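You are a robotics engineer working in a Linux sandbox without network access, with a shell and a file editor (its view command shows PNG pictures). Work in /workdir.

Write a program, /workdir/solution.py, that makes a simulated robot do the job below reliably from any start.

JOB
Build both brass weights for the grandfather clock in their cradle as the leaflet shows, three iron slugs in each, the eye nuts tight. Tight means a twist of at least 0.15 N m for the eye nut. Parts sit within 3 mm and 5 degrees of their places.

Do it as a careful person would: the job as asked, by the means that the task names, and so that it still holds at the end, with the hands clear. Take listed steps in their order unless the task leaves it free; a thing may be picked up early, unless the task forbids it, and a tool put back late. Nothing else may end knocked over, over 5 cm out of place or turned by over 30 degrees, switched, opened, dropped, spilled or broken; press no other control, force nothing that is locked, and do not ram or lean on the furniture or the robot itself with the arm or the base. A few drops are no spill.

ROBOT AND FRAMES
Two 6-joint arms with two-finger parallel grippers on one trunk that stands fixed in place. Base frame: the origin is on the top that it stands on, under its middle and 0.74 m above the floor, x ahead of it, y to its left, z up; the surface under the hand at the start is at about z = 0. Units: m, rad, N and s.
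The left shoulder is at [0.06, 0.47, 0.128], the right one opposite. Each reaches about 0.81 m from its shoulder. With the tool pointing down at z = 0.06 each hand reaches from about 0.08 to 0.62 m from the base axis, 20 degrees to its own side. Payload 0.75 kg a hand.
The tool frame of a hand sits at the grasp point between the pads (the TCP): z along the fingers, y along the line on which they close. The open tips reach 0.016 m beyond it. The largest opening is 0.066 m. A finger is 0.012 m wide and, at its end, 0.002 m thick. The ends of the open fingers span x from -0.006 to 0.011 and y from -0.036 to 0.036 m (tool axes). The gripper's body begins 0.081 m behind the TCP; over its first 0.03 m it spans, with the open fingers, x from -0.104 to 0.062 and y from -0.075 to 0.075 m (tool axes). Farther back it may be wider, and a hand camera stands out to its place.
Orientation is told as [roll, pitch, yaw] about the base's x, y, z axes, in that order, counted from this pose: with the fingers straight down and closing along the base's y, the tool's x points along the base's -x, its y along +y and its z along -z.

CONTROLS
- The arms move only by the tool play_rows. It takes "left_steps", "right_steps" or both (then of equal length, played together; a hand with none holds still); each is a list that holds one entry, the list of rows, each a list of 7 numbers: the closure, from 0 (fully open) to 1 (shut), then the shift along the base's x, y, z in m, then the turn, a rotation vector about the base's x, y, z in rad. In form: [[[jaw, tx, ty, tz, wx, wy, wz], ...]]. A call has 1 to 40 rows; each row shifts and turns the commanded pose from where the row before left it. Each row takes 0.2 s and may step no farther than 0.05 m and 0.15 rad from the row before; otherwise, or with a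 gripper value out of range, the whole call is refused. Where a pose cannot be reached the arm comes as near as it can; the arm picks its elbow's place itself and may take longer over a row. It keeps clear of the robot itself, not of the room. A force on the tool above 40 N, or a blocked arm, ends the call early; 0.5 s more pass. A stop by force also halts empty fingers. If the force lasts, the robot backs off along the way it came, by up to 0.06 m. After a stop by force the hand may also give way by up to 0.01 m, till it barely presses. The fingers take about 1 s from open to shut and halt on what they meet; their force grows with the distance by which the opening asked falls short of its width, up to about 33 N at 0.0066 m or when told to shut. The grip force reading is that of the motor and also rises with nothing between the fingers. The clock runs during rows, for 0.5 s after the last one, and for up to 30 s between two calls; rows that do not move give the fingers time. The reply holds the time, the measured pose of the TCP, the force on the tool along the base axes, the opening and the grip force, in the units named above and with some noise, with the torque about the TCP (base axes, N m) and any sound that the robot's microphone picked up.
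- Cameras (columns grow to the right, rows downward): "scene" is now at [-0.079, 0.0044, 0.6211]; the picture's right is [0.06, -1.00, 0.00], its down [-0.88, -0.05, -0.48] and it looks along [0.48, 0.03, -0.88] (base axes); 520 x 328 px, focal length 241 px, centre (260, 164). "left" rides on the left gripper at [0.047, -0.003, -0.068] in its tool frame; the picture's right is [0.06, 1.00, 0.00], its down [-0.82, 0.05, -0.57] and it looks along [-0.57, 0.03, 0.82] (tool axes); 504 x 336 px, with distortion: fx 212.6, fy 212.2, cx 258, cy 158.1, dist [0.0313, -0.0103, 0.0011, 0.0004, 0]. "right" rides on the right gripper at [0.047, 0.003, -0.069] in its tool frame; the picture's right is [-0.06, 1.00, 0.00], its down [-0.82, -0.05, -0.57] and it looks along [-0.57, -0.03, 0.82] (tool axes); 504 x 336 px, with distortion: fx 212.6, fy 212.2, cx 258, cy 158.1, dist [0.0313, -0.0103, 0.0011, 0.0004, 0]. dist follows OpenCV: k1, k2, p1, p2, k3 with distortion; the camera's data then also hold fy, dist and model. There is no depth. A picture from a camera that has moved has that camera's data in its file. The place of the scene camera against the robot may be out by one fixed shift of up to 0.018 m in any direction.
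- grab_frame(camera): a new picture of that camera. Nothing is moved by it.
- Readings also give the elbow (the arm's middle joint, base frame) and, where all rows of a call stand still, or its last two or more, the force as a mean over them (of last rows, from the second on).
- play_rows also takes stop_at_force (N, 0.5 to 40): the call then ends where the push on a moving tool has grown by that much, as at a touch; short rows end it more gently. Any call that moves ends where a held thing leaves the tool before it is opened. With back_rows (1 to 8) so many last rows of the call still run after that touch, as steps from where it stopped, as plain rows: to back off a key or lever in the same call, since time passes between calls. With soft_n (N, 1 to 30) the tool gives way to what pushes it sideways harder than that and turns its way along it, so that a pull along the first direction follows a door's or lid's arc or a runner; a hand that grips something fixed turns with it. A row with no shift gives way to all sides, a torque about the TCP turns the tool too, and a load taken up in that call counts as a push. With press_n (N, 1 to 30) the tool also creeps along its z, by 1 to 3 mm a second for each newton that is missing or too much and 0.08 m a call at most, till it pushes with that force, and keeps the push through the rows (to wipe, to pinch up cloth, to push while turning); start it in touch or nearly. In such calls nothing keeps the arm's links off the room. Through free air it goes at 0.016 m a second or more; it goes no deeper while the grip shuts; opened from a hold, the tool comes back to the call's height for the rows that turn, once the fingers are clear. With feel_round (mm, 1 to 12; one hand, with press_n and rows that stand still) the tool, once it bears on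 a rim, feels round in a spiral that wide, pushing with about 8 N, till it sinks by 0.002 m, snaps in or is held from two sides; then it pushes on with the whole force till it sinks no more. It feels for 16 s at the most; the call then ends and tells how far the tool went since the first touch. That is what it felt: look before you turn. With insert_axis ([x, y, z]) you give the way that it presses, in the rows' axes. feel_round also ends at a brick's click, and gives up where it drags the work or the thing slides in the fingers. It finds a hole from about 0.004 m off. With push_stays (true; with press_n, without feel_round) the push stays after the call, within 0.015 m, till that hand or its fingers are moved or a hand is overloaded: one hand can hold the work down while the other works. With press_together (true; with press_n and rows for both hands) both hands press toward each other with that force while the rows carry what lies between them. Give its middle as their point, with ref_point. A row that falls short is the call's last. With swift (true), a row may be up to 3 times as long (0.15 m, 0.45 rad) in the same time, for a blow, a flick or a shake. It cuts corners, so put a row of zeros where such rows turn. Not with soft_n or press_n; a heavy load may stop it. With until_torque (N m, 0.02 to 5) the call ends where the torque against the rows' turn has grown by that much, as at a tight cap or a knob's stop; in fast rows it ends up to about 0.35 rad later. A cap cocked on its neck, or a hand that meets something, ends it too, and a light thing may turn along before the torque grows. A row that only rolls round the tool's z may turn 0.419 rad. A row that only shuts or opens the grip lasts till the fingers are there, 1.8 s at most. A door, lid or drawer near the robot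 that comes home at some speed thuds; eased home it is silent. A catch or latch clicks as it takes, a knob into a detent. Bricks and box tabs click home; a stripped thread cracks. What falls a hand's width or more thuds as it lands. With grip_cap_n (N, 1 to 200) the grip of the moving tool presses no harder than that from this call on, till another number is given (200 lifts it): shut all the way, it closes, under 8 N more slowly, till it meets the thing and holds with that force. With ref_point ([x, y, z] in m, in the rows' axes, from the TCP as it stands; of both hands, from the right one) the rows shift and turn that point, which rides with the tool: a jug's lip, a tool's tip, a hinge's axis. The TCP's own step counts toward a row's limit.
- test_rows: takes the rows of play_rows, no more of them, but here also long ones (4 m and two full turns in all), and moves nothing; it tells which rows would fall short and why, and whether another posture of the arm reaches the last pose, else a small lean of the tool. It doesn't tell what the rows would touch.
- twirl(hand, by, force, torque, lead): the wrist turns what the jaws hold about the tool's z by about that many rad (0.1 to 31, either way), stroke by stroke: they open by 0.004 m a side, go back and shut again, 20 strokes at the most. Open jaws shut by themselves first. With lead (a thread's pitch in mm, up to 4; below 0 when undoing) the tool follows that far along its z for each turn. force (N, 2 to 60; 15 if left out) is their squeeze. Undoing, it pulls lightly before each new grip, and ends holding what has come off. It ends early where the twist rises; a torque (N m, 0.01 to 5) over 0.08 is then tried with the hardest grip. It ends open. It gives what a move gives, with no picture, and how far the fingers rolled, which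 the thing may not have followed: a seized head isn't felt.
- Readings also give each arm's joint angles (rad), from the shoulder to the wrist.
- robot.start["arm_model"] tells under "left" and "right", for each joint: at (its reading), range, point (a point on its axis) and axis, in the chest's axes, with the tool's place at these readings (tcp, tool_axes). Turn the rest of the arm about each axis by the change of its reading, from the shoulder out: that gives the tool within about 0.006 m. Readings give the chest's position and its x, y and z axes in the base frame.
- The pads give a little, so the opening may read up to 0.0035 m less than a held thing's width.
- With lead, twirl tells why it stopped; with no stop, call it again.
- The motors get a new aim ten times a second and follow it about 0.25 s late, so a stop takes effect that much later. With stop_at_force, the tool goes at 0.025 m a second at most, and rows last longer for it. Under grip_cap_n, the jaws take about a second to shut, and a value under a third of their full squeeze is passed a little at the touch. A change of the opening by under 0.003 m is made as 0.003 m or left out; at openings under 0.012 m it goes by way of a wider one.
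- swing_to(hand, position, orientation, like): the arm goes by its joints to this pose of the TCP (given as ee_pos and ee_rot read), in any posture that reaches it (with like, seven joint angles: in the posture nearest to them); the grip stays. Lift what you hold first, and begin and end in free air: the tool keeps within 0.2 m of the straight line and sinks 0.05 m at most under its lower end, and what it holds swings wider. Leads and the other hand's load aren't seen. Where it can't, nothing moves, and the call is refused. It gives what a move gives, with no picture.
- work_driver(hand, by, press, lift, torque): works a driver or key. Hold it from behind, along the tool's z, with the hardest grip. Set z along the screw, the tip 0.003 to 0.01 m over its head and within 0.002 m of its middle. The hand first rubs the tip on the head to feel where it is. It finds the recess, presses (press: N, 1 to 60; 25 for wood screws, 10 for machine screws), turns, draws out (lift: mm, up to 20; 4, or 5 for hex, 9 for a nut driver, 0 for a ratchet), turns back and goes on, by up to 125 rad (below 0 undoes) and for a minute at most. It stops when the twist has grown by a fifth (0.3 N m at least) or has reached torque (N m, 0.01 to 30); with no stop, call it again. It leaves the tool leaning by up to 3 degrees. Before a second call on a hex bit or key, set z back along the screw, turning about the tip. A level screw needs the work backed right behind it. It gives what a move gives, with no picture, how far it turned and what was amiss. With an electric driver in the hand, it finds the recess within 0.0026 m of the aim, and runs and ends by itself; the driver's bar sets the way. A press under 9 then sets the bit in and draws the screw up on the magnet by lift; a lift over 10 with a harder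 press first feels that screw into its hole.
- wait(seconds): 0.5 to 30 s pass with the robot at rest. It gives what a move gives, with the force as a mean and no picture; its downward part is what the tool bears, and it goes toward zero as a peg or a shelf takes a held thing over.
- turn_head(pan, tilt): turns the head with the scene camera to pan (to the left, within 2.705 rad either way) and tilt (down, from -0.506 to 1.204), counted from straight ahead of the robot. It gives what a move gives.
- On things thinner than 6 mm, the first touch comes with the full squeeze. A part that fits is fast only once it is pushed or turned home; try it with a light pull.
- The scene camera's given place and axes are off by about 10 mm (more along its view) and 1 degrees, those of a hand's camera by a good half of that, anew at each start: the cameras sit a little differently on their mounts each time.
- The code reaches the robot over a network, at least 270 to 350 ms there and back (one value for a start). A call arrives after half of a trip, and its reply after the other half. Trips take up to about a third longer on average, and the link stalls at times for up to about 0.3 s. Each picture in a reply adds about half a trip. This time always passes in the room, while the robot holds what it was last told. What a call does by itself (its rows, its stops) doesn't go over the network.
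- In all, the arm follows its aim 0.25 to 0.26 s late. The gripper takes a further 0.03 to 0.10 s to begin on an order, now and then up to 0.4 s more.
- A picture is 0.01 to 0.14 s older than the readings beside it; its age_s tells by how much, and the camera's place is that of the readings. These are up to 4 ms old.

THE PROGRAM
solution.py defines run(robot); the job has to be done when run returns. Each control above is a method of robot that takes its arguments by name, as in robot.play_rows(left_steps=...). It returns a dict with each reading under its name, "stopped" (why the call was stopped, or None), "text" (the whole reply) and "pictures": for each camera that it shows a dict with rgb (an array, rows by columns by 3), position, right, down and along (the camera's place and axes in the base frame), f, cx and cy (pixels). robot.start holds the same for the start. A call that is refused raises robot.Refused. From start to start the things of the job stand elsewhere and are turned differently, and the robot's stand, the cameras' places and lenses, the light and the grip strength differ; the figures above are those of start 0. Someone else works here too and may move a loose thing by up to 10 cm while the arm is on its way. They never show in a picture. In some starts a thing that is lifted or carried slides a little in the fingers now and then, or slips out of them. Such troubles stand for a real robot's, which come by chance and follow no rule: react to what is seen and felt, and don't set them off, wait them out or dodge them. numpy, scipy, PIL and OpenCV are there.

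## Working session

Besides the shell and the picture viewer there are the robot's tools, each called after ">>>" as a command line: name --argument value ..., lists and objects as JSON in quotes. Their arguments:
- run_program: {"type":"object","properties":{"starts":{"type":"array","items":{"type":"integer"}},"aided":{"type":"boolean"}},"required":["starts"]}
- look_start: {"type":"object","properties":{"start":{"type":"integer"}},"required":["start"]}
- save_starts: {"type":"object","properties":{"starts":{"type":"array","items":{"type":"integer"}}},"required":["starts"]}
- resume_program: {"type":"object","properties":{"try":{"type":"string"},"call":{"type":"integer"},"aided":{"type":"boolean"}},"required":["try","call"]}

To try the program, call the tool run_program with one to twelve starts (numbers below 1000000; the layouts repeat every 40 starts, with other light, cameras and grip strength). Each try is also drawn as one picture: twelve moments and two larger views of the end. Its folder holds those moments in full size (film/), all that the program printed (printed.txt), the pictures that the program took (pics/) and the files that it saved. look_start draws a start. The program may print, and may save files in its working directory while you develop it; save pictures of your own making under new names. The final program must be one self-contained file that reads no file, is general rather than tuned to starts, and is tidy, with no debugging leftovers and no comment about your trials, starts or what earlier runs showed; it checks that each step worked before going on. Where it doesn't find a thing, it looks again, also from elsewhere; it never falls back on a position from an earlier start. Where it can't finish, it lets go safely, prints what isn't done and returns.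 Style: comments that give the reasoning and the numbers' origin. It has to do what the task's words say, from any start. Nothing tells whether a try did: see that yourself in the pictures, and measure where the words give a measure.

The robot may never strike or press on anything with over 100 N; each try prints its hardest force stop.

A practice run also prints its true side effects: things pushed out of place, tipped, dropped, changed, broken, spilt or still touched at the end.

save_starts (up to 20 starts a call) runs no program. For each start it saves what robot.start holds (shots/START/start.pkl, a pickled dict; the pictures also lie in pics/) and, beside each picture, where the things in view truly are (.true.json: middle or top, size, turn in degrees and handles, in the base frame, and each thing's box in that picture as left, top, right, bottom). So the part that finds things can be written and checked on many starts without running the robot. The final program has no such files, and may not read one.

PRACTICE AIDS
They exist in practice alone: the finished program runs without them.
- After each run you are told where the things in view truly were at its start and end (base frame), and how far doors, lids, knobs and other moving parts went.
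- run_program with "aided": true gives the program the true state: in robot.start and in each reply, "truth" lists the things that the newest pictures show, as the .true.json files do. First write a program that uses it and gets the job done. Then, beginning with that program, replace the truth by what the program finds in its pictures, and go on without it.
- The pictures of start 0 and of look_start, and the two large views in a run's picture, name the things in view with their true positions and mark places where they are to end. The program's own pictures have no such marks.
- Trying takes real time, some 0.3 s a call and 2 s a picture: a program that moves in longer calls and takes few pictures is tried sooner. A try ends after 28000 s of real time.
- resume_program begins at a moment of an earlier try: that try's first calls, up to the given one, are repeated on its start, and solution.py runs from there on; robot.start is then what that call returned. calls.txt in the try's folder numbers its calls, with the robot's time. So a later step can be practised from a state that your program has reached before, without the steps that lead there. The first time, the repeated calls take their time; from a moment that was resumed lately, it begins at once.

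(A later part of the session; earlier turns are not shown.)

View /workdir/runs/041_start202/film.png

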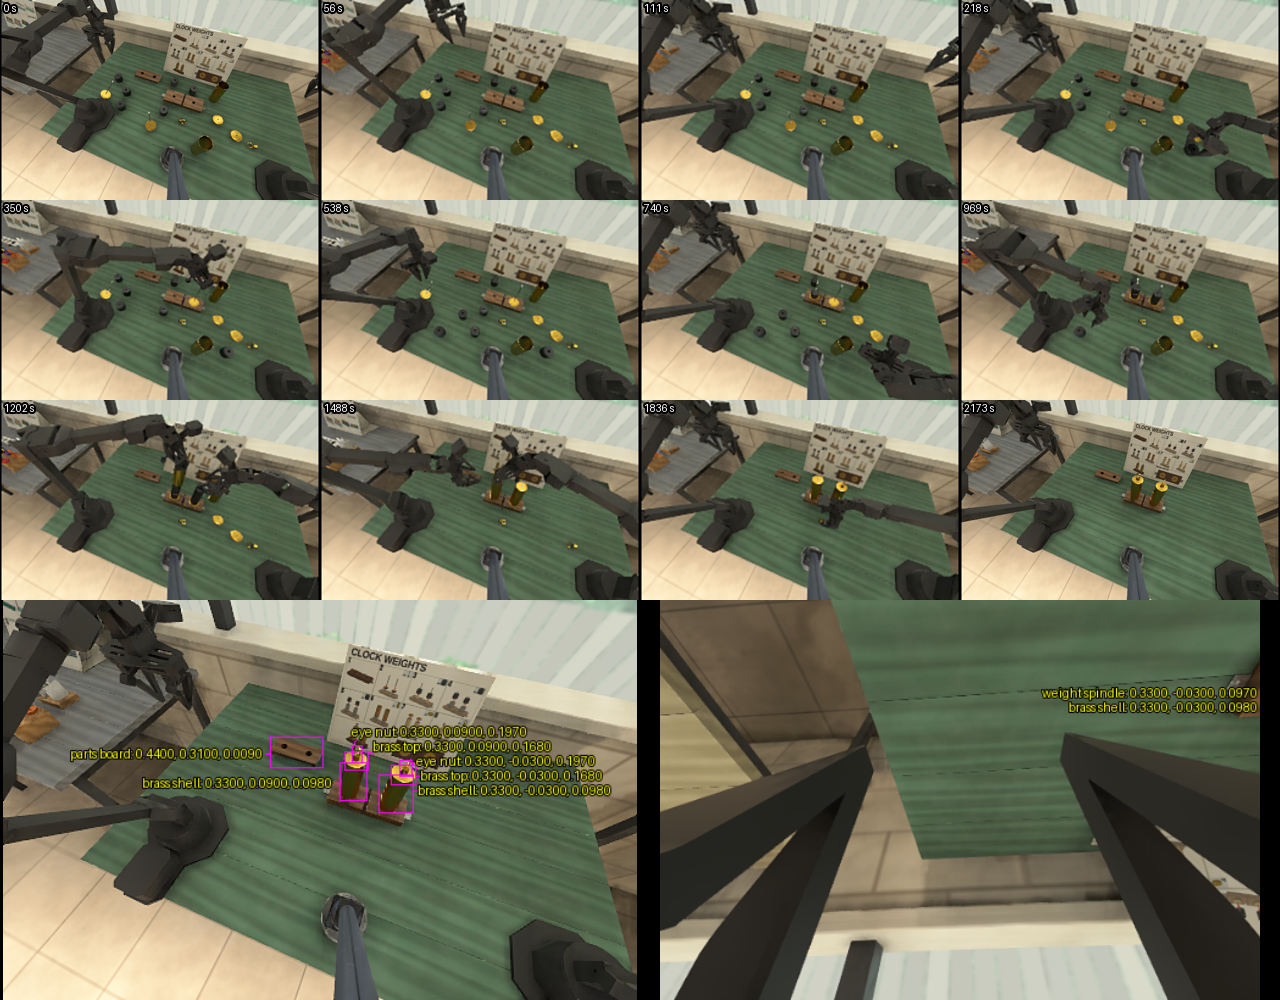

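>>> run_program --starts '[249,257,263,270,286,291]' --aided false

```text
start 249: the program ran to its end; ended at 1675 s after 899 calls; force stops 0; side effects: none; picture: runs/042_start249/film.png
truly, at the start (base frame, m): weight spindle middle [0.41, 0.334, 0.076], turned 97.0 degrees; iron slug middle [0.104, 0.253, 0.021], turned 92.0 degrees; iron slug middle [0.179, 0.271, 0.021], turned 100.0 degrees; iron slug middle [0.264, 0.128, 0.021], turned 111.0 degrees; brass shell middle [0.437, -0.189, 0.069], turned 83.0 degrees; brass top middle [0.378, -0.505, 0.008], turned 43.0 degrees; weight spindle middle [0.168, -0.021, 0.087], turned 175.0 degrees; iron slug middle [0.253, 0.374, 0.021], turned 156.0 degrees; iron slug middle [0.071, 0.108, 0.021], turned -20.0 degrees; iron slug middle [0.443, -0.028, 0.021], turned 41.0 degrees; brass shell middle [0.328, -0.251, 0.069], turned 85.0 degrees; brass top middle [0.25, -0.162, 0.008], turned 2.0 degrees; eye nut middle [0.233, -0.251, 0.006], turned -56.0 degrees; eye nut middle [0.14, -0.223, 0.006], turned 169.0 degrees; parts board middle [0.437, 0.18, 0.009], turned -60.0 degrees; leaflet middle [0.616, -0.142, 0.133], turned -92.0 degrees
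truly, at the end (base frame, m): weight spindle middle [0.33, -0.01, 0.097], turned -94.0 degrees; brass shell middle [0.331, -0.13, 0.098], turned 77.0 degrees; brass top middle [0.33, -0.13, 0.168], turned 32.0 degrees; weight spindle middle [0.33, -0.13, 0.097], turned -4.0 degrees; brass shell middle [0.33, -0.009, 0.098], turned -39.0 degrees; brass top middle [0.33, -0.009, 0.168], turned 72.0 degrees; eye nut middle [0.33, -0.01, 0.197], turned 41.0 degrees; eye nut middle [0.33, -0.13, 0.197], turned 10.0 degrees
Nut 1 took 0.47 N m.
Nut 2 took 0.43 N m.
Weight 1: done.
Weight 2: done.

start 257: the program ran to its end; ended at 1760 s after 940 calls; force stops 0; side effects: none; picture: runs/042_start257/film.png
truly, at the start (base frame, m): weight spindle middle [0.137, 0.169, 0.087], turned -70.0 degrees; iron slug middle [0.322, -0.048, 0.021], turned -2.0 degrees; iron slug middle [0.08, 0.262, 0.021], turned -43.0 degrees; iron slug middle [0.099, 0.02, 0.021], turned -101.0 degrees; brass shell middle [0.015, -0.113, 0.069], turned -98.0 degrees; brass top middle [0.218, -0.576, 0.008], turned 72.0 degrees; weight spindle middle [0.376, 0.029, 0.087], turned 70.0 degrees; iron slug middle [0.306, 0.295, 0.021], turned 10.0 degrees; iron slug middle [0.12, -0.06, 0.021], turned 110.0 degrees; iron slug middle [0.235, 0.122, 0.021], turned -25.0 degrees; brass shell middle [0.284, -0.343, 0.069], turned 70.0 degrees; brass top middle [0.448, -0.406, 0.008], turned 76.0 degrees; eye nut middle [0.072, -0.2, 0.006], turned 4.0 degrees; eye nut middle [0.301, -0.159, 0.006], turned 35.0 degrees; parts board middle [0.34, 0.16, 0.009], turned -90.0 degrees; leaflet middle [0.529, -0.12, 0.133], turned -90.0 degrees
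truly, at the end (base frame, m): brass shell middle [0.23, -0.06, 0.098], turned -147.0 degrees; brass top middle [0.23, -0.06, 0.168], turned 37.0 degrees; weight spindle middle [0.23, -0.18, 0.097], turned 176.0 degrees; brass shell middle [0.23, -0.181, 0.098], turned 95.0 degrees; brass top middle [0.23, -0.181, 0.168], turned 126.0 degrees; eye nut middle [0.23, -0.06, 0.197], turned 39.0 degrees; eye nut middle [0.23, -0.18, 0.197], turned 176.0 degrees; parts board middle [0.34, 0.16, 0.009], turned -90.0 degrees
Nut 1 took 0.44 N m.
Nut 2 took 0.52 N m.
Weight 1: done.
Weight 2: done.

start 263: the program ran to its end; ended at 522 s after 213 calls; force stops 0; side effects: none; picture: runs/042_start263/film.png
truly, at the start (base frame, m): weight spindle middle [0.173, 0.207, 0.087], turned -26.0 degrees; iron slug middle [0.373, 0.382, 0.021], turned -169.0 degrees; iron slug middle [0.228, 0.326, 0.021], turned -162.0 degrees; iron slug middle [0.478, 0.1, 0.021], turned 7.0 degrees; brass shell middle [0.543, -0.341, 0.069], turned -120.0 degrees; brass top middle [0.338, -0.165, 0.008], turned 146.0 degrees; weight spindle middle [0.635, 0.32, 0.087], turned -12.0 degrees; iron slug middle [0.36, 0.244, 0.021], turned 117.0 degrees; iron slug middle [0.307, 0.141, 0.021], turned 10.0 degrees; iron slug middle [0.483, 0.177, 0.021], turned 27.0 degrees; brass shell middle [0.501, -0.155, 0.069], turned 158.0 degrees; brass top middle [0.241, -0.014, 0.008], turned 162.0 degrees; eye nut middle [0.32, -0.275, 0.006], turned 42.0 degrees; eye nut middle [0.174, -0.115, 0.006], turned -71.0 degrees; leaflet middle [0.678, -0.006, 0.133], turned -90.0 degrees; parts board middle [0.49, 0.31, 0.009], turned -90.0 degrees
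truly, at the end (base frame, m): weight spindle middle [0.173, 0.207, 0.087], turned -26.0 degrees; iron slug middle [0.373, 0.382, 0.021], turned -169.0 degrees; iron slug middle [0.228, 0.326, 0.021], turned -162.0 degrees; iron slug middle [0.478, 0.1, 0.021], turned 7.0 degrees; brass shell middle [0.543, -0.341, 0.069], turned -120.0 degrees; brass top middle [0.338, -0.165, 0.008], turned 146.0 degrees; weight spindle middle [0.177, 0.085, 0.087], turned -165.0 degrees; iron slug middle [0.36, 0.244, 0.021], turned 117.0 degrees; iron slug middle [0.307, 0.141, 0.021], turned 10.0 degrees; iron slug middle [0.483, 0.177, 0.021], turned 27.0 degrees; brass shell middle [0.501, -0.155, 0.069], turned 158.0 degrees; brass top middle [0.241, -0.014, 0.008], turned 162.0 degrees; eye nut middle [0.32, -0.275, 0.006], turned 42.0 degrees; eye nut middle [0.174, -0.115, 0.006], turned -71.0 degrees; parts board middle [0.49, 0.31, 0.009], turned -90.0 degrees
Trying again, as the spindle in the hand cannot be made out.
Trying again, as the spindle in the hand cannot be made out.
Trying again, as the spindle in the hand cannot be made out.
Trying again, as the spindle in the hand cannot be made out.
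Trying again, as the spindle in the hand cannot be made out.
Trying again, as the spindle in the hand cannot be made out.
Trying again, as the spindle in the hand cannot be made out.
Trying again, as the spindle in the hand cannot be made out.
Trying again, as the spindle in the hand cannot be made out.
Trying again, as the spindle in the hand cannot be made out.
Trying again, as the spindle in the hand cannot be made out.
Trying again, as the spindle in the hand cannot be made out.
Trying again, as the spindle in the hand cannot be made out.
Giving up, as the spindle in the hand cannot be made out.
Weight 1: not done: spindle, slug, slug, slug, shell, top, nut.
Weight 2: not done: spindle, slug, slug, slug, shell, top, nut.

start 270: the program ran to its end; ended at 1863 s after 970 calls; force stops 0; side effects: none; picture: runs/042_start270/film.png
truly, at the start (base frame, m): weight spindle middle [0.545, 0.275, 0.087], turned 141.0 degrees; iron slug middle [0.189, 0.177, 0.021], turned -40.0 degrees; iron slug middle [0.194, 0.329, 0.021], turned 162.0 degrees; iron slug middle [0.118, -0.019, 0.021], turned -104.0 degrees; brass shell middle [0.386, 0.061, 0.069], turned 139.0 degrees; brass top middle [0.452, -0.364, 0.008], turned 4.0 degrees; weight spindle middle [0.281, 0.427, 0.087], turned 86.0 degrees; iron slug middle [0.279, 0.321, 0.021], turned 159.0 degrees; iron slug middle [0.177, 0.087, 0.021], turned 127.0 degrees; iron slug middle [0.302, 0.177, 0.021], turned -47.0 degrees; brass shell middle [0.388, -0.252, 0.069], turned 120.0 degrees; brass top middle [0.403, -0.11, 0.008], turned -93.0 degrees; eye nut middle [0.187, -0.089, 0.006], turned 72.0 degrees; eye nut middle [0.2, -0.332, 0.006], turned -84.0 degrees; parts board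 middle [0.39, 0.26, 0.009], turned -90.0 degrees
truly, at the end (base frame, m): weight spindle middle [0.28, 0.04, 0.097], turned 176.0 degrees; brass shell middle [0.28, 0.04, 0.098], turned 142.0 degrees; brass top middle [0.28, -0.08, 0.168], turned 47.0 degrees; weight spindle middle [0.28, -0.08, 0.097], turned 176.0 degrees; brass shell middle [0.28, -0.08, 0.098], turned 155.0 degrees; brass top middle [0.28, 0.04, 0.168], turned -86.0 degrees; eye nut middle [0.28, -0.08, 0.197], turned 0.0 degrees; eye nut middle [0.28, 0.04, 0.197], turned 55.0 degrees; parts board middle [0.39, 0.26, 0.009], turned -90.0 degrees
Trying again, as a slug is not where it was.
Nut 1 took 0.49 N m.
Nut 2 took 0.46 N m.
Weight 1: done.
Weight 2: done.

start 286: the program ran to its end; ended at 1707 s after 905 calls; force stops 0; side effects: none; picture: runs/042_start286/film.png
truly, at the start (base frame, m): weight spindle middle [0.45, -0.106, 0.087], turned 84.0 degrees; iron slug middle [0.197, 0.044, 0.021], turned 104.0 degrees; iron slug middle [0.199, 0.211, 0.021], turned 144.0 degrees; iron slug middle [0.28, 0.135, 0.021], turned -92.0 degrees; brass shell middle [0.219, -0.51, 0.069], turned -77.0 degrees; brass top middle [0.234, -0.212, 0.008], turned 64.0 degrees; weight spindle middle [0.424, 0.374, 0.087], turned 136.0 degrees; iron slug middle [0.191, 0.399, 0.021], turned -22.0 degrees; iron slug middle [0.459, 0.048, 0.021], turned -95.0 degrees; iron slug middle [0.454, -0.242, 0.021], turned 157.0 degrees; brass shell middle [0.316, -0.341, 0.069], turned -172.0 degrees; brass top middle [0.129, -0.312, 0.008], turned 154.0 degrees; eye nut middle [0.465, -0.326, 0.006], turned -143.0 degrees; eye nut middle [0.133, -0.137, 0.006], turned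 -101.0 degrees; parts board middle [0.44, 0.21, 0.009], turned -90.0 degrees; leaflet middle [0.625, -0.09, 0.133], turned -90.0 degrees
truly, at the end (base frame, m): weight spindle middle [0.33, -0.13, 0.097], turned 87.0 degrees; brass shell middle [0.33, -0.01, 0.098], turned 48.0 degrees; brass top middle [0.33, -0.13, 0.168], turned 62.0 degrees; brass shell middle [0.33, -0.13, 0.098], turned -157.0 degrees; brass top middle [0.329, -0.01, 0.168], turned -101.0 degrees; eye nut middle [0.33, -0.01, 0.197], turned 61.0 degrees; eye nut middle [0.33, -0.13, 0.197], turned 10.0 degrees; parts board middle [0.44, 0.21, 0.009], turned -90.0 degrees
Nut 1 took 0.56 N m.
Nut 2 took 0.43 N m.
Weight 1: done.
Weight 2: done.

start 291: the program ran to its end; ended at 1791 s after 922 calls; force stops 0; side effects: none; picture: runs/042_start291/film.png
truly, at the start (base frame, m): weight spindle middle [0.375, 0.445, 0.087], turned 51.0 degrees; iron slug middle [0.132, 0.122, 0.021], turned -3.0 degrees; iron slug middle [0.274, 0.156, 0.021], turned -64.0 degrees; iron slug middle [0.236, 0.264, 0.021], turned -66.0 degrees; brass shell middle [0.21, -0.358, 0.069], turned -58.0 degrees; brass top middle [0.133, -0.235, 0.008], turned -130.0 degrees; weight spindle middle [0.25, 0.45, 0.087], turned -156.0 degrees; iron slug middle [0.551, 0.275, 0.021], turned -46.0 degrees; iron slug middle [0.427, 0.097, 0.021], turned 14.0 degrees; iron slug middle [0.245, 0.013, 0.021], turned -50.0 degrees; brass shell middle [0.328, -0.214, 0.069], turned 50.0 degrees; brass top middle [0.383, -0.43, 0.008], turned -90.0 degrees; eye nut middle [0.449, -0.164, 0.006], turned 131.0 degrees; eye nut middle [0.045, -0.238, 0.006], turned -143.0 degrees; parts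 board middle [0.44, 0.26, 0.009], turned -90.0 degrees; leaflet middle [0.605, -0.117, 0.133], turned -90.0 degrees
truly, at the end (base frame, m): weight spindle middle [0.33, 0.04, 0.097], turned -3.0 degrees; brass shell middle [0.331, -0.08, 0.098], turned -47.0 degrees; brass top middle [0.329, 0.04, 0.168], turned 109.0 degrees; weight spindle middle [0.33, -0.08, 0.097], turned -94.0 degrees; brass shell middle [0.33, 0.04, 0.098], turned -75.0 degrees; brass top middle [0.33, -0.08, 0.168], turned 89.0 degrees; eye nut middle [0.33, 0.04, 0.197], turned -138.0 degrees; eye nut middle [0.33, -0.08, 0.197], turned 23.0 degrees; parts board middle [0.44, 0.26, 0.009], turned -90.0 degrees
Trying again, as a slug is not where it was.
Nut 1 took 0.43 N m.
Nut 2 took 0.46 N m.
Weight 1: done.
Weight 2: done.
```

```bash
cd /workdir; cat src/*.py | cmp - solution.py && echo same; cp solution.py bak/solution_11of12.py; cat dev/hooks.py; cat dev/load.py; tail -120 runs/042_start263/calls.txt | cut -c1-140 | head -60; ls runs/042_start263/pics | tail -60 | tr '\n' ' '
```

```text
same


# ---- dev only
import pickle, time, traceback, sys
np.set_printoptions(precision=4, suppress=True, linewidth=220)
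DIAG = open('diag.txt', 'w')
class Recorder:
    def __init__(s, robot):
        s.robot, s.start, s.Refused = robot, robot.start, robot.Refused
        s.last = robot.start; s.n = 0; s.pics = []; s.truth = robot.start.get('truth'); s.tag = ''; s.events = []; s.checks = {}; s.moves = []; s.extra = {}
    def __getattr__(s, name):
        def call(**kw):
            r = getattr(s.robot, name)(**kw); s.n += 1
            if r.get('truth') is not None: s.truth = r['truth']
            if name == 'grab_frame':
                P = dict(r['pictures'][kw['camera']]); P['png'] = cv2.imencode('.png', P.pop('rgb'))[1]
                s.pics.append(dict(side=kw['camera'], P=P, call=s.n, tag=s.tag, truth=r.get('truth')))
            else:
                s.last = r
                if r.get('stopped'): diag('STOP', r['stopped'][:150])
                t = r.get('text', '')
                for line in t.split('\n'):
                    if any(w in line for w in ('sound', 'thud', 'click', 'crack', 'short')): diag('TEXT', line[:160])
            return r
        return call
    def save(s):
        st = {k: v for k, v in s.start.items() if k != 'pictures'}
        st['pictures'] = {c: {k: v for k, v in P.items() if k != 'rgb'} for c, P in s.start.get('pictures', {}).items()}
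        pickle.dump(dict(start=st, pics=s.pics, events=s.events, checks=s.checks, moves=s.moves, **s.extra), open('log.pkl', 'wb'))
REC = None
def diag(*a): print(REC.n, int(REC.last.get('clock', 0)), *a, file=DIAG, flush=True)
def mm(v): return np.round(np.asarray(v) * 1000, 1).tolist()
_KIND = {'weight spindle': 'spindle', 'iron slug': 'slug', 'brass shell': 'shell', 'brass top': 'top', 'eye nut': 'nut'}
def versus(t, views):
    c = [x for v in views for x in REC.pics[v.number]['truth'] or [] if _KIND.get(x['name']) == t.kind]
    if not c: return ''
    x = min(c[::-1], key=lambda x: norm(np.array(x['centre']) - t.middle))
    return 'err %s tilt %.1f/%s yaw %.1f/%s' % (mm(t.middle - x['centre']), np.degrees(np.arccos(min(1, t.R[2, 2]))), x['tilt'], np.degrees(bearing(t.R[:, 0])), x['yaw'])
def pack(t): return t and (t.kind, t.p.copy(), t.R.copy(), t.yaw_known)
def unpack(x):
    if not x: return None
    t = Thing(*x[:3]); t.yaw_known = x[3]; return t
def packv(views): return [(v.number, v.screens) for v in views]
def hook(owner, name):
    def deco(f):
        old = getattr(owner, name) if owner else globals()[name]
        def new(*a, **k): return f(old, *a, **k)
        setattr(owner, name, new) if owner else globals().__setitem__(name, new)
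    return deco
@hook(Job, 'view')
def _(old, job, arm):
    v = old(job, arm); v.number = len(REC.pics) - 1; return v
@hook(None, 'support')
def _(old, views, t):
    r = old(views, t); fn = sys._getframe(3).f_code.co_name if sys._getframe(2).f_code.co_name == 'new' else sys._getframe(2).f_code.co_name
    if fn in ("measure", "locate", "find_seated"):
        diag('  ', fn, t.kind, mm(t.p), 'sup %.0f %.2f' % r, 'pics', [v.number for v in views], versus(t, views)); REC.events.append((fn, packv(views), pack(t)))
    return r
@hook(Job, 'measure')
def _(old, job, arm, views, references=()):
    before = arm.held.copy(); REC.events.append(('before', packv(views), pack(before.carried_by(*arm.pose())), arm.pose(), [pack(t) for t in references]))
    r = old(job, arm, views, references)
    diag('   in hand moved', mm(arm.held.middle - before.middle), np.degrees(to_rotvec(arm.held.R @ before.R.T)).round(1), 'refs', [mm(a.along(a.height) - b.along(b.height)) for a, b in zip(r, references)]); return r
@hook(None, 'fit_held')
def _(old, views, *a):
    r = old(views, *a); diag('   measure', r[1].kind, mm(r[1].p), 'share %.2f' % r[0], 'pics', [v.number for v in views], versus(r[1], views)); REC.events.append(('measure', packv(views), pack(r[1]))); return r
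@hook(None, 'follow_board')
def _(old, views, b, c):
    p = b.copy(); s = support(views, b); old(views, b, c); diag('   board', [v.number for v in views], 'sup %.0f %.2f' % s, mm(b.p - p.p), '%.0f' % np.degrees(bearing(b.R[:, 0])), 'sup %.0f %.2f' % support(views, b))
@hook(None, 'boss_yaw')
def _(old, views, t):
    REC.events.append(('boss', packv(views), pack(t))); y = old(views, t); u = t.copy(); u.R = u.R @ turn(2, y); diag('   boss', versus(u, views)); return y
@hook(Arm, 'lower')
def _(old, arm, p, R, *a, **k):
    n = REC.n; arm.trace = []; t0 = arm.trailing(); left = old(arm, p, R, *a, **k); e = arm.pose()[0] - p
    diag('   lower', arm.side, 'give %.2f' % (1000 * arm.give()), 'left', mm(left), 'err', mm(e), 'calls', REC.n - n, ' '.join('%.1f:%.1f,%.1f/%.0f' % (*(1000 * (x - p))[[2, 0, 1]], 1000 * (t - t0)) for x, t in arm.trace)); arm.trace = None; return left
@hook(Arm, 'glide')
def _(old, arm, *a, **k):
    old(arm, *a, **k)
    if getattr(arm, 'trace', None) is not None: arm.trace.append((arm.pose()[0], arm.trailing()))
@hook(Arm, 'play')
def _(old, arm, rows, **k):
    r = old(arm, rows, **k); REC.moves.append((REC.n, arm.side, arm.command.copy(), arm.goal.copy(), arm.q, arm.held and arm.held.kind, arm.jaw, float(arm.reading('opening')), np.r_[arm.reading('ft_force'), arm.reading('wrist_torque')])); return r
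@hook(Arm, 'roll')
def _(old, arm, angle, **k):
    r = old(arm, angle, **k); diag('   roll %.2f q6 %.2f twist %.2f open %.4f' % (angle, arm.q[5], arm.twist(), arm.reading('opening')), mm(arm.pose()[0] - arm.pose(arm.goal)[0])); return r
def _tell(name):
    @hook(Job, name)
    def _(old, job, *a):
        diag(name.upper(), *[getattr(x, 'side', None) or (x.kind + str(mm(x.p)) if isinstance(x, Thing) else x if isinstance(x, int) else '') for x in a])
        try: return old(job, *a)
        except Trouble as e: diag('TROUBLE', e); raise
for _n in ("draw", "examine", "pick", "put_on", 'relay', 'drag', 'search', 'set_aside', 'tighten', 'recover', 'find_boss'): _tell(_n)
@hook(Job, 'release')
def _(old, job, arm):
    h = arm.held; diag('   release', h.kind, 'finger tilt %.0f' % np.degrees(np.arccos(-h.R[2, 2])), 'open', float(arm.reading('opening')), 'q', arm.q.round(2)); return old(job, arm)
def checkpoint(job):
    s = job.scene
    REC.checks[REC.n] = dict(fix=[pack(t) for t in s.fixtures], loose=[pack(t) for t in s.loose], steps=list(s.steps), home=pack(s.board_home), ground=s.ground, top=s.table, slack={i: pack(t) for i, t in job.slack_nuts.items()},
        arms=[dict(held=pack(a.held), table=a.lens.table, free=np.packbits(a.lens.free), **{k: copy.deepcopy(getattr(a, k)) for k in ('errors', 'jaw', 'mount', 'way_out', 'command', 'goal', 'trim', 'sliding', 'trail')},
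                   reply={k: v for k, v in a.reply.items() if k not in ('pictures', 'text', 'truth', 'arm_model')}) for a in job.arms])
    diag('CHECKPOINT', s.steps)
for _n in ('advance', 'tighten'):
    @hook(Job, _n)
    def _(old, job, *a): checkpoint(job); return old(job, *a)
def restore(robot, C):
    job = Job.__new__(Job); job.robot = robot; job.arms = []
    for side, d in zip(('left', 'right'), C['arms']):
        a = Arm.__new__(Arm); a.robot, a.side, a.shoulder = robot, side, np.array([0.06, 0.47 if side == 'left' else -0.47, 0.128])
        for k in ('errors', 'jaw', 'mount', 'way_out', 'command', 'goal', 'trim', 'sliding', 'reply'): setattr(a, k, d[k])
        a.trail = d.get('trail', [PARK]); a.held = unpack(d['held']); a.lens = Lens.__new__(Lens); a.lens.table = d['table']; a.lens.free = np.unpackbits(d['free'])[:336 * 504].reshape(336, 504) > 0; job.arms.append(a)
    job.arms[0].other, job.arms[1].other = job.arms[::-1]
    job.scene = Scene([unpack(t) for t in C['fix']], [unpack(t) for t in C['loose']], C.get('top', np.ones(GRID.shape[:2], bool))); job.scene.ground = C['ground']
    if 'home' in C: job.scene.board_home = unpack(C['home'])
    for i in (0, 1): job.scene.set_steps(i, C['steps'][i])
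    job.slack_nuts = {i: unpack(t) for i, t in C['slack'].items()}; job.last_seen = np.zeros(3); job.setbacks = 0; job.failures = (Trouble, ValueError) + ((robot.Refused,) if robot else ())
    return job
@hook(Job, 'survey')
def _(old, job):
    old(job); s = job.scene; T = [x for e in REC.pics for x in e['truth'] or []]
    diag('SURVEY', len(s.loose), 'missing', s.missing(), 'cradle', mm(s.cradle.p), 'cpu %.0f' % time.process_time())
    if T: diag('   errs', [(t.kind, mm(min((t.middle - x['centre'] for x in T if _KIND.get(x['name']) == t.kind), key=norm, default=0))) for t in s.loose])
RESUME = None
_run = run
def run(robot):
    global REC
    REC = robot = Recorder(robot)
    try:
        if not RESUME: return _run(robot)
        job = restore(robot, pickle.load(open('/workdir/runs/%s/log.pkl' % RESUME[0], 'rb'))['checks'][RESUME[1]])
        try: job.build()
        except Trouble as e: print('Giving up', e)
        job.finish(); job.report()
    except Exception: print(traceback.format_exc()[-1500:])
    finally: robot.save(); print('clock', robot.last.get('clock'), 'calls', robot.n, 'cpu %.0f' % time.process_time())
import sys,glob,pickle,time
for f in sorted(glob.glob('/workdir/src/*.py')): exec(compile(open(f).read(),f,'exec'))
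np.set_printoptions(precision=4,suppress=True,linewidth=220)
class Fake:
    Refused=KeyError
    def __init__(s,start): s.start=start
    def swing_to(s,**kw): return s.start
def load(d):
    L=pickle.load(open(d+'/log.pkl','rb')); rob=Fake(L['start']); arms={s:Arm(rob,s) for s in('left','right')}
    for e in L['pics']:
        e['P']['rgb']=cv2.imdecode(e['P']['png'],1); a=arms[e['side']]
        eye,axes=camera_pose(e['P']); R=axes@a.mount[1].T; e['read']=inverse(eye-R@a.mount[0]-a.shoulder,R); e['arm']=a
    return L,arms
def truths(pics):
    T=[]
    for e in pics:
        for t in e['truth'] or []:
            if not any(o['name']==t['name'] and norm(np.array(o['centre'])-t['centre'])<0.005 for o in T): T.append(t)
    return T
KIND={'weight spindle':'spindle','iron slug':'slug','brass shell':'shell','brass top':'top','eye nut':'nut'}
def tile(ims,cols,name,scale=1):
    h=max(m.shape[0] for m in ims); w=max(m.shape[1] for m in ims); W=np.zeros(((len(ims)+cols-1)//cols*h,cols*w,3),np.uint8)
    for i,m in enumerate(ims): W[i//cols*h:i//cols*h+m.shape[0],i%cols*w:i%cols*w+m.shape[1]]=m if m.ndim==3 else m[...,None]
    cv2.imwrite('/workdir/pics/'+name+'.png',cv2.resize(W[...,::-1],None,fx=scale,fy=scale,interpolation=cv2.INTER_AREA if scale<1 else cv2.INTER_CUBIC))
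def views_of(L,arms,n=24):
    for s,a in arms.items(): a.lens=Lens([e['P'] for e in L['pics'][:n] if e['side']==s])
    return [View(e['arm'],e['P'],e['read']) for e in L['pics'][:n]]
def true_thing(t):
    k=KIND.get(t['name']) or {'parts board':'board','leaflet':'leaflet'}[t['name']]; c=np.array(t['centre']); y=rad(t['yaw'])
    if k in('board','leaflet'): return Thing(k,c*[1,1,0],turn(2,y+np.pi/2))
    R=turn(2,y)@turn(0,rad(t['tilt']))
    if k=='nut': R=R@turn(2,np.pi/2)
    th=Thing(k,c,R); th.p=c-R[:,2]*th.height/2
    if t['tilt']==0 and abs(th.p[2])<0.002: th.p[2]=0
    return th
def draw(v,things,s=1,reach=0):
    m=cv2.resize(v.rgb,None,fx=s,fy=s,interpolation=cv2.INTER_CUBIC)
    for t in things:
        for mat,X,n in v.outline(t):
            uv=v.project(X)
            if reach: d,w=v.edges(mat,X,n,reach)
            for i,u in enumerate(uv):
                cv2.circle(m,tuple(np.int32(((u+.5)*s-.5)*16)),8,(255,0,255),-1,cv2.LINE_AA,4)
                if reach and w[i]>0.3: cv2.circle(m,tuple(np.int32(((u+n[i]*d[i]+.5)*s-.5)*16)),8,(0,255,255),-1,cv2.LINE_AA,4)
    return m[::-1,::-1].copy()
def classes(v):
    M=v.maps; m=np.zeros(v.rgb.shape)
    for k,c in (('table',(0,.45,0)),('brass',(1,1,0)),('wood',(.8,.2,0)),('iron',(.3,.4,1))): m+=M[k][...,None]*np.array(c)
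    m[M['free']==0]=70
    return np.clip(m,0,255).astype(np.uint8)[::-1,::-1].copy()
def true_calibration(L,arms,V,rough=True):
    if rough: align_landmarks(V,list(arms.values()))
    T=[true_thing(t) for t in truths(L['pics'][:len(V)])]; T=[t for t in T if t.kind in('slug','shell','top') or t.kind=='spindle' and t.upright]
    P=[t.p.copy() for t in T]
    fit(V,T,(9,7,5,4),spread=np.array([.01,.01,0,0,0,0]),calibrate=True)
    for r in ((6,4),(3,),(2,2)):
        for t,p in zip(T,P): t.p=p.copy()
        fit(V,T,r,spread=np.array([.0002,.0002,0,0,0,0]),calibrate=True)
    return T
def unpack(x):
    if not x: return None
    t=Thing(*x[:3]); t.yaw_known=x[3]; return t
def open_run(d,like=None):
    d=d if d.startswith('runs') else 'runs/'+d
    L=pickle.load(open(d+'/log.pkl','rb')); C=L['checks'][min(L['checks'])]; arms={}
    for side,c in zip(('left','right'),C['arms']):
        a=Arm.__new__(Arm); a.side=side; a.shoulder=np.array([.06,.47 if side=='left' else -.47,.128]); a.errors=c['errors']; a.mount=c['mount']; a.reply=c['reply']; a.held=None; a.jaw=0
        a.lens=Lens.__new__(Lens); a.lens.table=c['table']; a.lens.free=np.unpackbits(c['free'])[:336*504].reshape(336,504)>0; arms[side]=a
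    arms['left'].other,arms['right'].other=arms['right'],arms['left']
    def view(n,screens=None):
        e=L['pics'][n]; P=dict(e['P']); P['rgb']=cv2.imdecode(P['png'],1); a=arms[e['side']]
        eye,axes=camera_pose(P); R=axes@a.mount[1].T; v=View(a,P,inverse(eye-R@a.mount[0]-a.shoulder,R)); v.number=n; v.truth=e['truth']
        if screens is not None: v.screens=screens
        return v
    L['view']=view; L['views']=lambda pv:[view(*x) for x in pv]; L['arms']=arms
    return L
def true_of(views,t):
    c=[x for v in views for x in v.truth or [] if KIND.get(x['name'])==t.kind]
    return min(c[::-1],key=lambda x:norm(np.array(x['centre'])-t.middle)) if c else None
def crop(v,things,point,half,s,reach=0,img=None):
    m=draw(v,things,s,reach) if img is None else cv2.resize(img,None,fx=s,fy=s,interpolation=cv2.INTER_NEAREST)
    u=np.nan_to_num(v.project(point[None])[0]); c=((np.array([503,335])-u)*s).astype(int); h=np.array(np.broadcast_to(half,2))*s
    m=np.pad(m,((h[1]*2,)*2,(h[0]*2,)*2,(0,0))); c=np.clip(c,-h,np.array([504,336])*s+h)+2*h
    return m[c[1]-h[1]:c[1]+h[1],c[0]-h[0]:c[0]+h[0]]
def job_at(d,call):
    src=open('/workdir/dev/hooks.py').read(); exec(src[src.index('def restore'):src.index("@hook(Job, 'survey')")],globals())
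    L=pickle.load(open('/workdir/runs/'+d+'/log.pkl','rb')); return restore(None,L['checks'][call])
def room_report(job,arm,q):
    c,r=arm.spheres(q,arm.in_tool()); s=job.scene
    for name,sol in [(t.kind,t.solids()) for t in s.things()]+[('mast',MAST),('bases',ARM_BASES),('table',[TABLE])]:
        g=gaps(c,r,sol)
        if g.min()<0.03: print('   ',name,round(g.min(),4),'sphere',g.argmin())
    print('    other',arm_gap(c,r,arm.other,arm.other.q).min().round(3),'own',own_gap(c,r).round(3),'range',range_left(q).round(2),q.round(2))
94 236.1 s grab_frame
95 241.0 s play_rows
96 241.3 s grab_frame
97 249.4 s play_rows
98 249.7 s grab_frame
99 256.9 s play_rows
100 257.3 s grab_frame
101 257.8 s grab_frame
102 263.1 s play_rows
103 265.7 s play_rows
104 266.1 s grab_frame
105 270.1 s play_rows
106 270.4 s grab_frame
107 278.9 s play_rows
108 279.2 s grab_frame
109 287.1 s play_rows
110 287.4 s grab_frame
111 287.9 s grab_frame
112 292.5 s play_rows
113 294.3 s play_rows
114 294.7 s grab_frame
115 299.9 s play_rows
116 300.2 s grab_frame
117 303.4 s play_rows
118 303.7 s grab_frame
119 308.6 s play_rows
120 308.9 s grab_frame
121 309.5 s grab_frame
122 314.1 s play_rows
123 319.1 s play_rows
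124 319.5 s grab_frame
125 323.1 s play_rows
126 323.4 s grab_frame
127 326.0 s play_rows
128 326.4 s grab_frame
129 330.4 s play_rows
130 330.7 s grab_frame
131 331.2 s grab_frame
132 335.4 s play_rows
133 337.4 s play_rows
134 337.8 s grab_frame
135 342.4 s play_rows
136 342.8 s grab_frame
137 346.6 s play_rows
138 346.9 s grab_frame
139 350.9 s play_rows
140 351.2 s grab_frame
141 351.7 s grab_frame
142 356.8 s play_rows
143 359.5 s play_rows
144 359.8 s grab_frame
145 368.3 s play_rows
146 368.7 s grab_frame
147 371.1 s play_rows
148 371.4 s grab_frame
149 378.7 s play_rows
150 379.0 s grab_frame
151 379.6 s grab_frame
152 385.1 s play_rows
153 388.6 s play_rows
177_right.json 177_right.png 179_right.json 179_right.png 182_right.json 182_right.png 184_right.json 184_right.png 185_left.json 185_left.png 188_right.json 188_right.png 191_right.json 191_right.png 193_right.json 193_right.png 195_right.json 195_right.png 196_left.json 196_left.png 199_right.json 199_right.png 201_right.json 201_right.png 204_right.json 204_right.png 206_right.json 206_right.png 207_left.json 207_left.png 210_right.json 210_right.png 212_right.json 212_right.png 215_right.json 215_right.png 217_right.json 217_right.png 218_left.json 218_left.png 221_right.json 221_right.png 223_right.json 223_right.png 226_right.json 226_right.png 228_right.json 228_right.png 229_left.json 229_left.png 232_right.json 232_right.png 234_right.json 234_right.png 236_right.json 236_right.png 238_right.json 238_right.png 239_left.json 239_left.png 
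```

View /workdir/runs/042_start263/film.png

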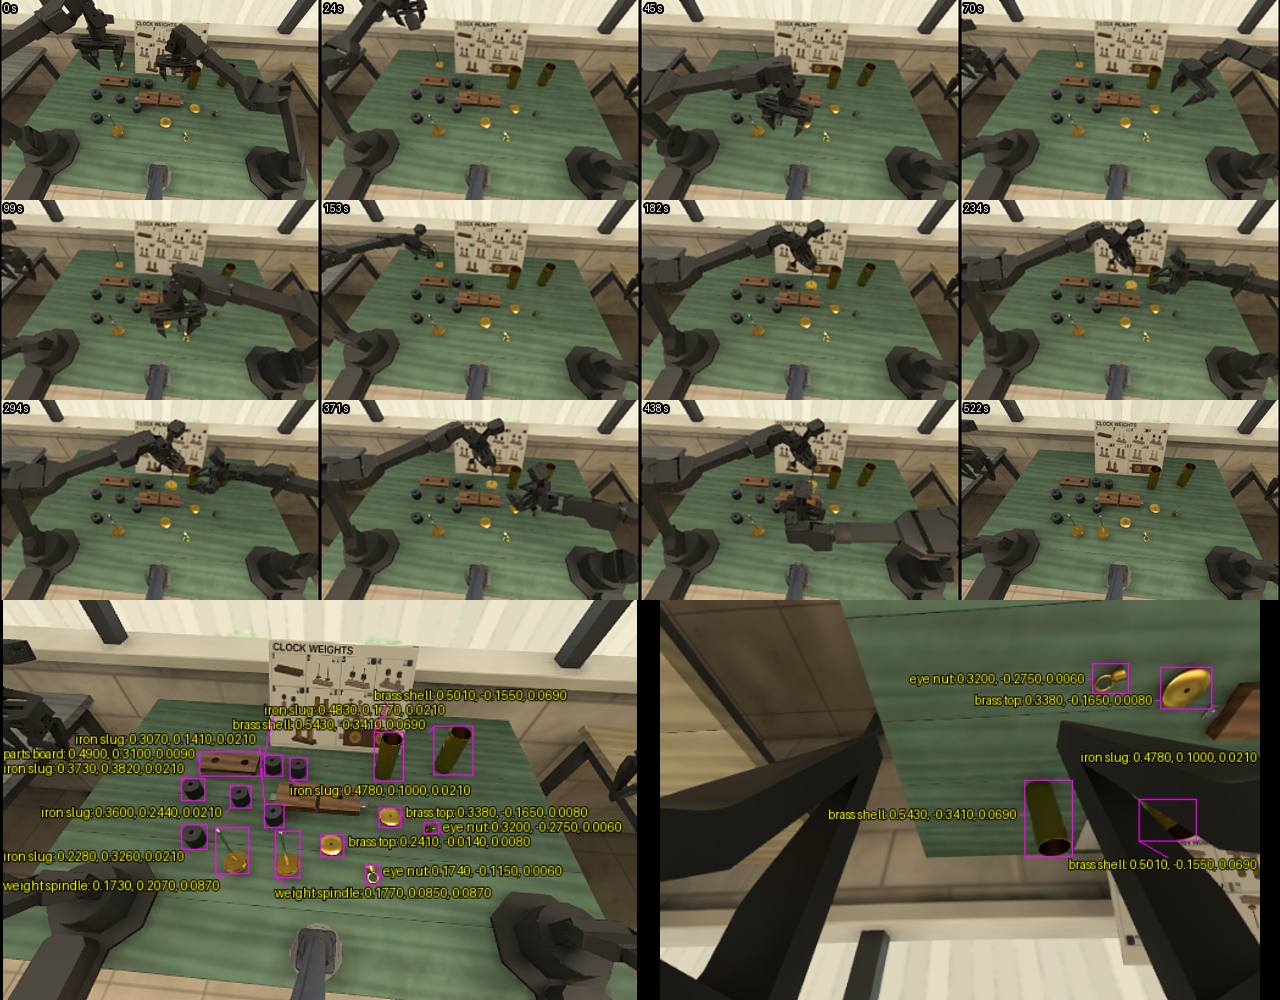

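```bash
cd /workdir; cat src/40_view.py; grep -n "^def " src/50_find.py
```

```text
# ------------------------------------------------------------------ pictures
def ramp(x, zero, one):
    return np.clip((x - zero) / (one - zero), 0, 1)


def aloft(points):
    return ramp(points[:, 2], 0.05, 0.07)


def sample(image, uv):
    """The image at pixel places of any shape; zero outside of it."""
    flat = np.nan_to_num(uv, nan=-9).astype(np.float32).reshape(-1, uv.shape[-2], 2)
    values = cv2.remap(image, flat, None, cv2.INTER_LINEAR)
    return values.reshape(uv.shape[:-1] + image.shape[2:])


def colours(rgb):
    """Log ratios of green to red and to blue, which shadows leave unchanged,
    and the green itself."""
    red, green, blue = cv2.split(cv2.GaussianBlur(rgb.astype(np.float32), (0, 0), 0.8) + 4)
    return np.log(green / red), np.log(green / blue), green


class Lens:
    """What stays the same in one hand camera's pictures, learnt from a few of
    them: the green table's colour, and the pixels that the open fingers hide."""

    def __init__(self, pictures):
        planes = [colours(picture["rgb"]) for picture in pictures]
        greens = [(a > 0.08) & (a + b > 0.3) & (b < 0.6) & (g > 35) for a, b, g in planes]
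        self.table = [np.median(np.concatenate([plane[i][m][::7] for plane, m in zip(planes, greens)]))
                      for i in range(3)]
        shown = sum(cv2.blur(np.hypot(a - self.table[0], b - self.table[1]), (5, 5)) < 0.06
                    for a, b, _ in planes)
        fingers = ndimage.binary_opening(np.pad(shown < 1, 5, "edge"), iterations=2)
        self.free = ~ndimage.binary_dilation(fingers, iterations=5)[5:-5, 5:-5]


class View:
    """One picture of a hand camera: where it was taken, and how much each pixel
    looks like each material."""

    def __init__(self, arm, picture, read):
        self.arm, self.read = arm, read
        self.screens = np.zeros((0, 4))  # spheres that may hide what is behind them
        self.focal = np.array([picture["f"], picture.get("fy", picture["f"])])
        self.centre = np.array([picture["cx"], picture["cy"]])
        self.distortion = np.array(picture.get("dist", np.zeros(5)), float)
        self.rgb, self.eye, self.axes = picture["rgb"], *arm.camera(read)
        a, b, green = colours(self.rgb)
        a, b = a - arm.lens.table[0], b - arm.lens.table[1]
        # Against the table at (0, 0), grey lies at (-0.2, -0.2) and wood at (-0.5, 0.1).
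        table = ramp(a, -0.14, -0.06) * ramp(b, -0.16, -0.08) * ramp(b, 0.3, 0.18)
        seen = (table > 0.9) & arm.lens.free
        self.level = np.median(green[seen]) if seen.mean() > 0.03 else arm.lens.table[2]
        light = green / self.level
        # Brass lies above b = 0.5, even where it mirrors the table, but its
        # highlights are pale or white.
        shine = ramp(light, 1.0, 1.4) * ramp(a, -0.08, -0.2)
        brass = ramp(b + 0.4 * a + 0.15 * shine, 0.1, 0.3)
        brass = np.maximum(brass, shine * cv2.morphologyEx(brass, cv2.MORPH_CLOSE, np.ones((5, 5))))
        # A slug's flank takes on the table's green, but at half the light of
        # the shadow beside it.
        dark = ramp(light, 0.54, 0.4)
        grey = ramp(a + b, -0.12, -0.26) * ramp(light, 1.35, 1.05)
        looks = {"table": table * (1 - dark), "brass": brass, "hole": dark, "face": grey, "free": 1.0,
                 "wood": ramp(a, -0.34, -0.42) * (1 - brass) * ramp(light, 0.25, 0.4),
                 "iron": np.maximum(grey, dark * ramp(b, 0.25, 0.12)) * ramp(a, -0.38, -0.28)}
        self.maps = {name: (255 * value * arm.lens.free).astype(np.uint8) for name, value in looks.items()}

    def looks(self, material, uv):
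        return sample(self.maps[material], uv) / np.float32(255)

    def project(self, points):
        local = (points - self.eye) @ self.axes
        x, y = (local[..., i] / np.maximum(local[..., 2], 1e-6) for i in (0, 1))
        r2 = x * x + y * y
        r2 = np.where(r2 < 2.8, r2, np.nan)  # beyond the picture's corners
        k1, k2, p1, p2, k3 = self.distortion
        radial = 1 + r2 * (k1 + r2 * (k2 + r2 * k3))
        return self.centre + self.focal * np.stack(
            [x * radial + 2 * p1 * x * y + p2 * (r2 + 2 * x * x),
             y * radial + 2 * p2 * x * y + p1 * (r2 + 2 * y * y)], -1)

    def rays(self, uv):
        """Directions in the camera's own axes."""
        flat = cv2.undistortPoints(((uv - self.centre) / self.focal).reshape(-1, 1, 2),
                                   np.eye(3), self.distortion)[:, 0]
        return unit(np.c_[flat, np.ones(len(flat))])

    def shows(self, point, reach=0.75):
        return norm(point - self.eye) < reach and self.looks("free", self.project(point[None]))[0] > 0.5

    def unscreened(self, points):
        sight, centres = points - self.eye, self.screens[:, :3] - self.eye
        share = np.clip(sight @ centres.T / (sight**2).sum(1, keepdims=True), 0, 1)
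        return (norm(share[..., None] * sight[:, None] - centres, axis=-1) > self.screens[:, 3]).all(1)

    def sensitivity(self):
        """How the camera shifts and turns with each of the arm's errors (6 x 17)."""
        eye, axes = self.arm.camera(self.read)
        poses = [self.arm.camera(self.read, self.arm.errors + 1e-5 * row)
                 for row in np.eye(len(ERROR_SPREAD))]
        return np.array([np.r_[e - eye, to_rotvec(R @ axes.T)] for e, R in poses]).T / 1e-5

    def outline(self, thing):
        """For each material of a thing: points on its outline in this view,
        three pixels apart, and the outward normals there in the picture."""
        hulls = []
        for material, corners in thing.pieces():
            local = (corners - self.eye) @ self.axes
            hidden = material in MARKS and unit(self.eye - corners[0]) @ thing.R[:, 2] < 0.25
            if local[:, 2].min() > 0.01 and not hidden:
                flat = self.focal * local[:, :2] / local[:, 2:]
                loop = cv2.convexHull(flat.astype(np.float32), returnPoints=False)[:, 0]
                loop = np.r_[loop, loop[0]]
                side = np.diff(flat[loop], axis=0)
                hulls.append((material, corners[loop], flat[loop[:-1]], side,
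                              unit(side[:, ::-1] * [1, -1])))
        outlines = []
        for hull in hulls:
            material, corners, flat, side, normals = hull
            length = np.r_[0, np.cumsum(norm(side, axis=1))]
            place = np.interp(np.arange(0.5, length[-1], max(3, length[-1] / 150)),
                              length, np.arange(len(length)))
            i, share = place.astype(int), (place % 1)[:, None]
            keep = np.ones(len(i), bool)
            for other in hulls:
                if other is not hull and other[0] == material:
                    offsets = (flat[i] + share * side[i])[:, None] - other[2]
                    keep &= (offsets * other[4]).sum(-1).max(1) > 1.5
            points = corners[i] + share * (corners[i + 1] - corners[i])
            keep &= (self.looks("free", self.project(points)) > 0.99) & self.unscreened(points)
            if keep.any():
                outlines.append((material, points[keep], normals[i][keep]))
        return outlines

    def pixels(self, length, points):
        """How long something at these points appears in the picture."""
        return length * self.focal[0] / ((points - self.eye) @ self.axes[:, 2])

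    def steps(self, uv, normals):
        """The change of colour over two pixels, along lines of pixel places half
        a pixel apart. The result lacks four places at each end."""
        along = (normals[:, ::-1] * [1, -1])[:, None]
        profile = sum(sample(self.rgb, uv + k * along).astype(np.float32) for k in (-1, 0, 1)) / 3
        return norm(profile[:, 6:-2] - profile[:, 2:-6], axis=2) / self.level

    def edges(self, material, points, normals, reach):
        """Search along each normal for the step from this material to another.
        Gives how far out it lies in pixels, and its strength from 0 to 1."""
        out = np.arange(-reach - 2, reach + 2.1, 0.5)
        uv = self.project(points)[:, None] + normals[:, None] * out[:, None]
        step = self.steps(uv, normals)
        if material == "steel":  # the rod only mirrors the room, but its two edges come as a pair
            across = self.pixels(WIDTH["spindle"], points)[:, None] * normals
            step, fitting = np.sqrt(step * self.steps(uv - across[:, None], normals)), 1.0
        else:
            alike = self.looks(material, uv)
            fitting = ramp(np.maximum(alike[:, :-8], alike[:, 2:-6]) - alike[:, 8:], 0.1, 0.5)
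            # High things stand against a room of all colours, so any step may be
            # their edge. But it must be crisp, which their reflections are not.
            if (high := aloft(points)[:, None]).any():
                beside = sum(self.steps(uv + k * normals[:, None], normals) for k in (-2, 2))
                crisp = ramp(step / (beside + 0.015), 0.5, 1.0)
                fitting = (1 - high) * fitting + high * crisp * np.maximum(fitting, 0.75 - 0.4 * alike[:, 8:])
        free = self.looks("free", uv)
        fitting = fitting * free[:, :-8] * free[:, 8:]
        rows = np.arange(len(uv))
        nearness = 1 - 0.3 * (out[4:-4] / reach)**2
        best = np.clip((np.sqrt(step) * fitting * nearness).argmax(1), 1, step.shape[1] - 2)
        for _ in range(2):
            best = np.clip(best + np.argmax([step[rows, best + k] for k in (-1, 0, 1)], 0) - 1,
                           1, step.shape[1] - 2)
        before, peak, after = (step[rows, best + k] for k in (-1, 0, 1))
        shift = np.clip((after - before) / (2 * (2 * peak - before - after) + 1e-6), -1, 1)
        strength = ramp(peak, 0.06, 0.2) * fitting[rows, best] * (peak >= np.maximum(before, after))
        return out[4:-4][best] + 0.5 * shift, strength
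8:def fit(views, things, reaches, spread=ON_TABLE, axes=np.eye(3), pointing=0.001, calibrate=False):
61:def landmarks(view):
89:def align_landmarks(views, arms):
123:def support(views, thing):
152:def plan_of(views, height):
168:def find_table(views):
175:def find_block(kind, inside, around, yaws):
190:def follow_board(views, board, cradle):
202:def find_fixtures(views):
243:def resting(kind, spot, tilt, up_axis, azimuth):
249:def identify(views, spot, material, area):
273:def find_parts(views, table, known, blocks=()):
307:def calibrate(views, fixtures, parts):
318:def fit_held(views, held, p, R, references):
344:def find_seated(views, kind, place):
354:def boss_yaw(views, spindle):
```

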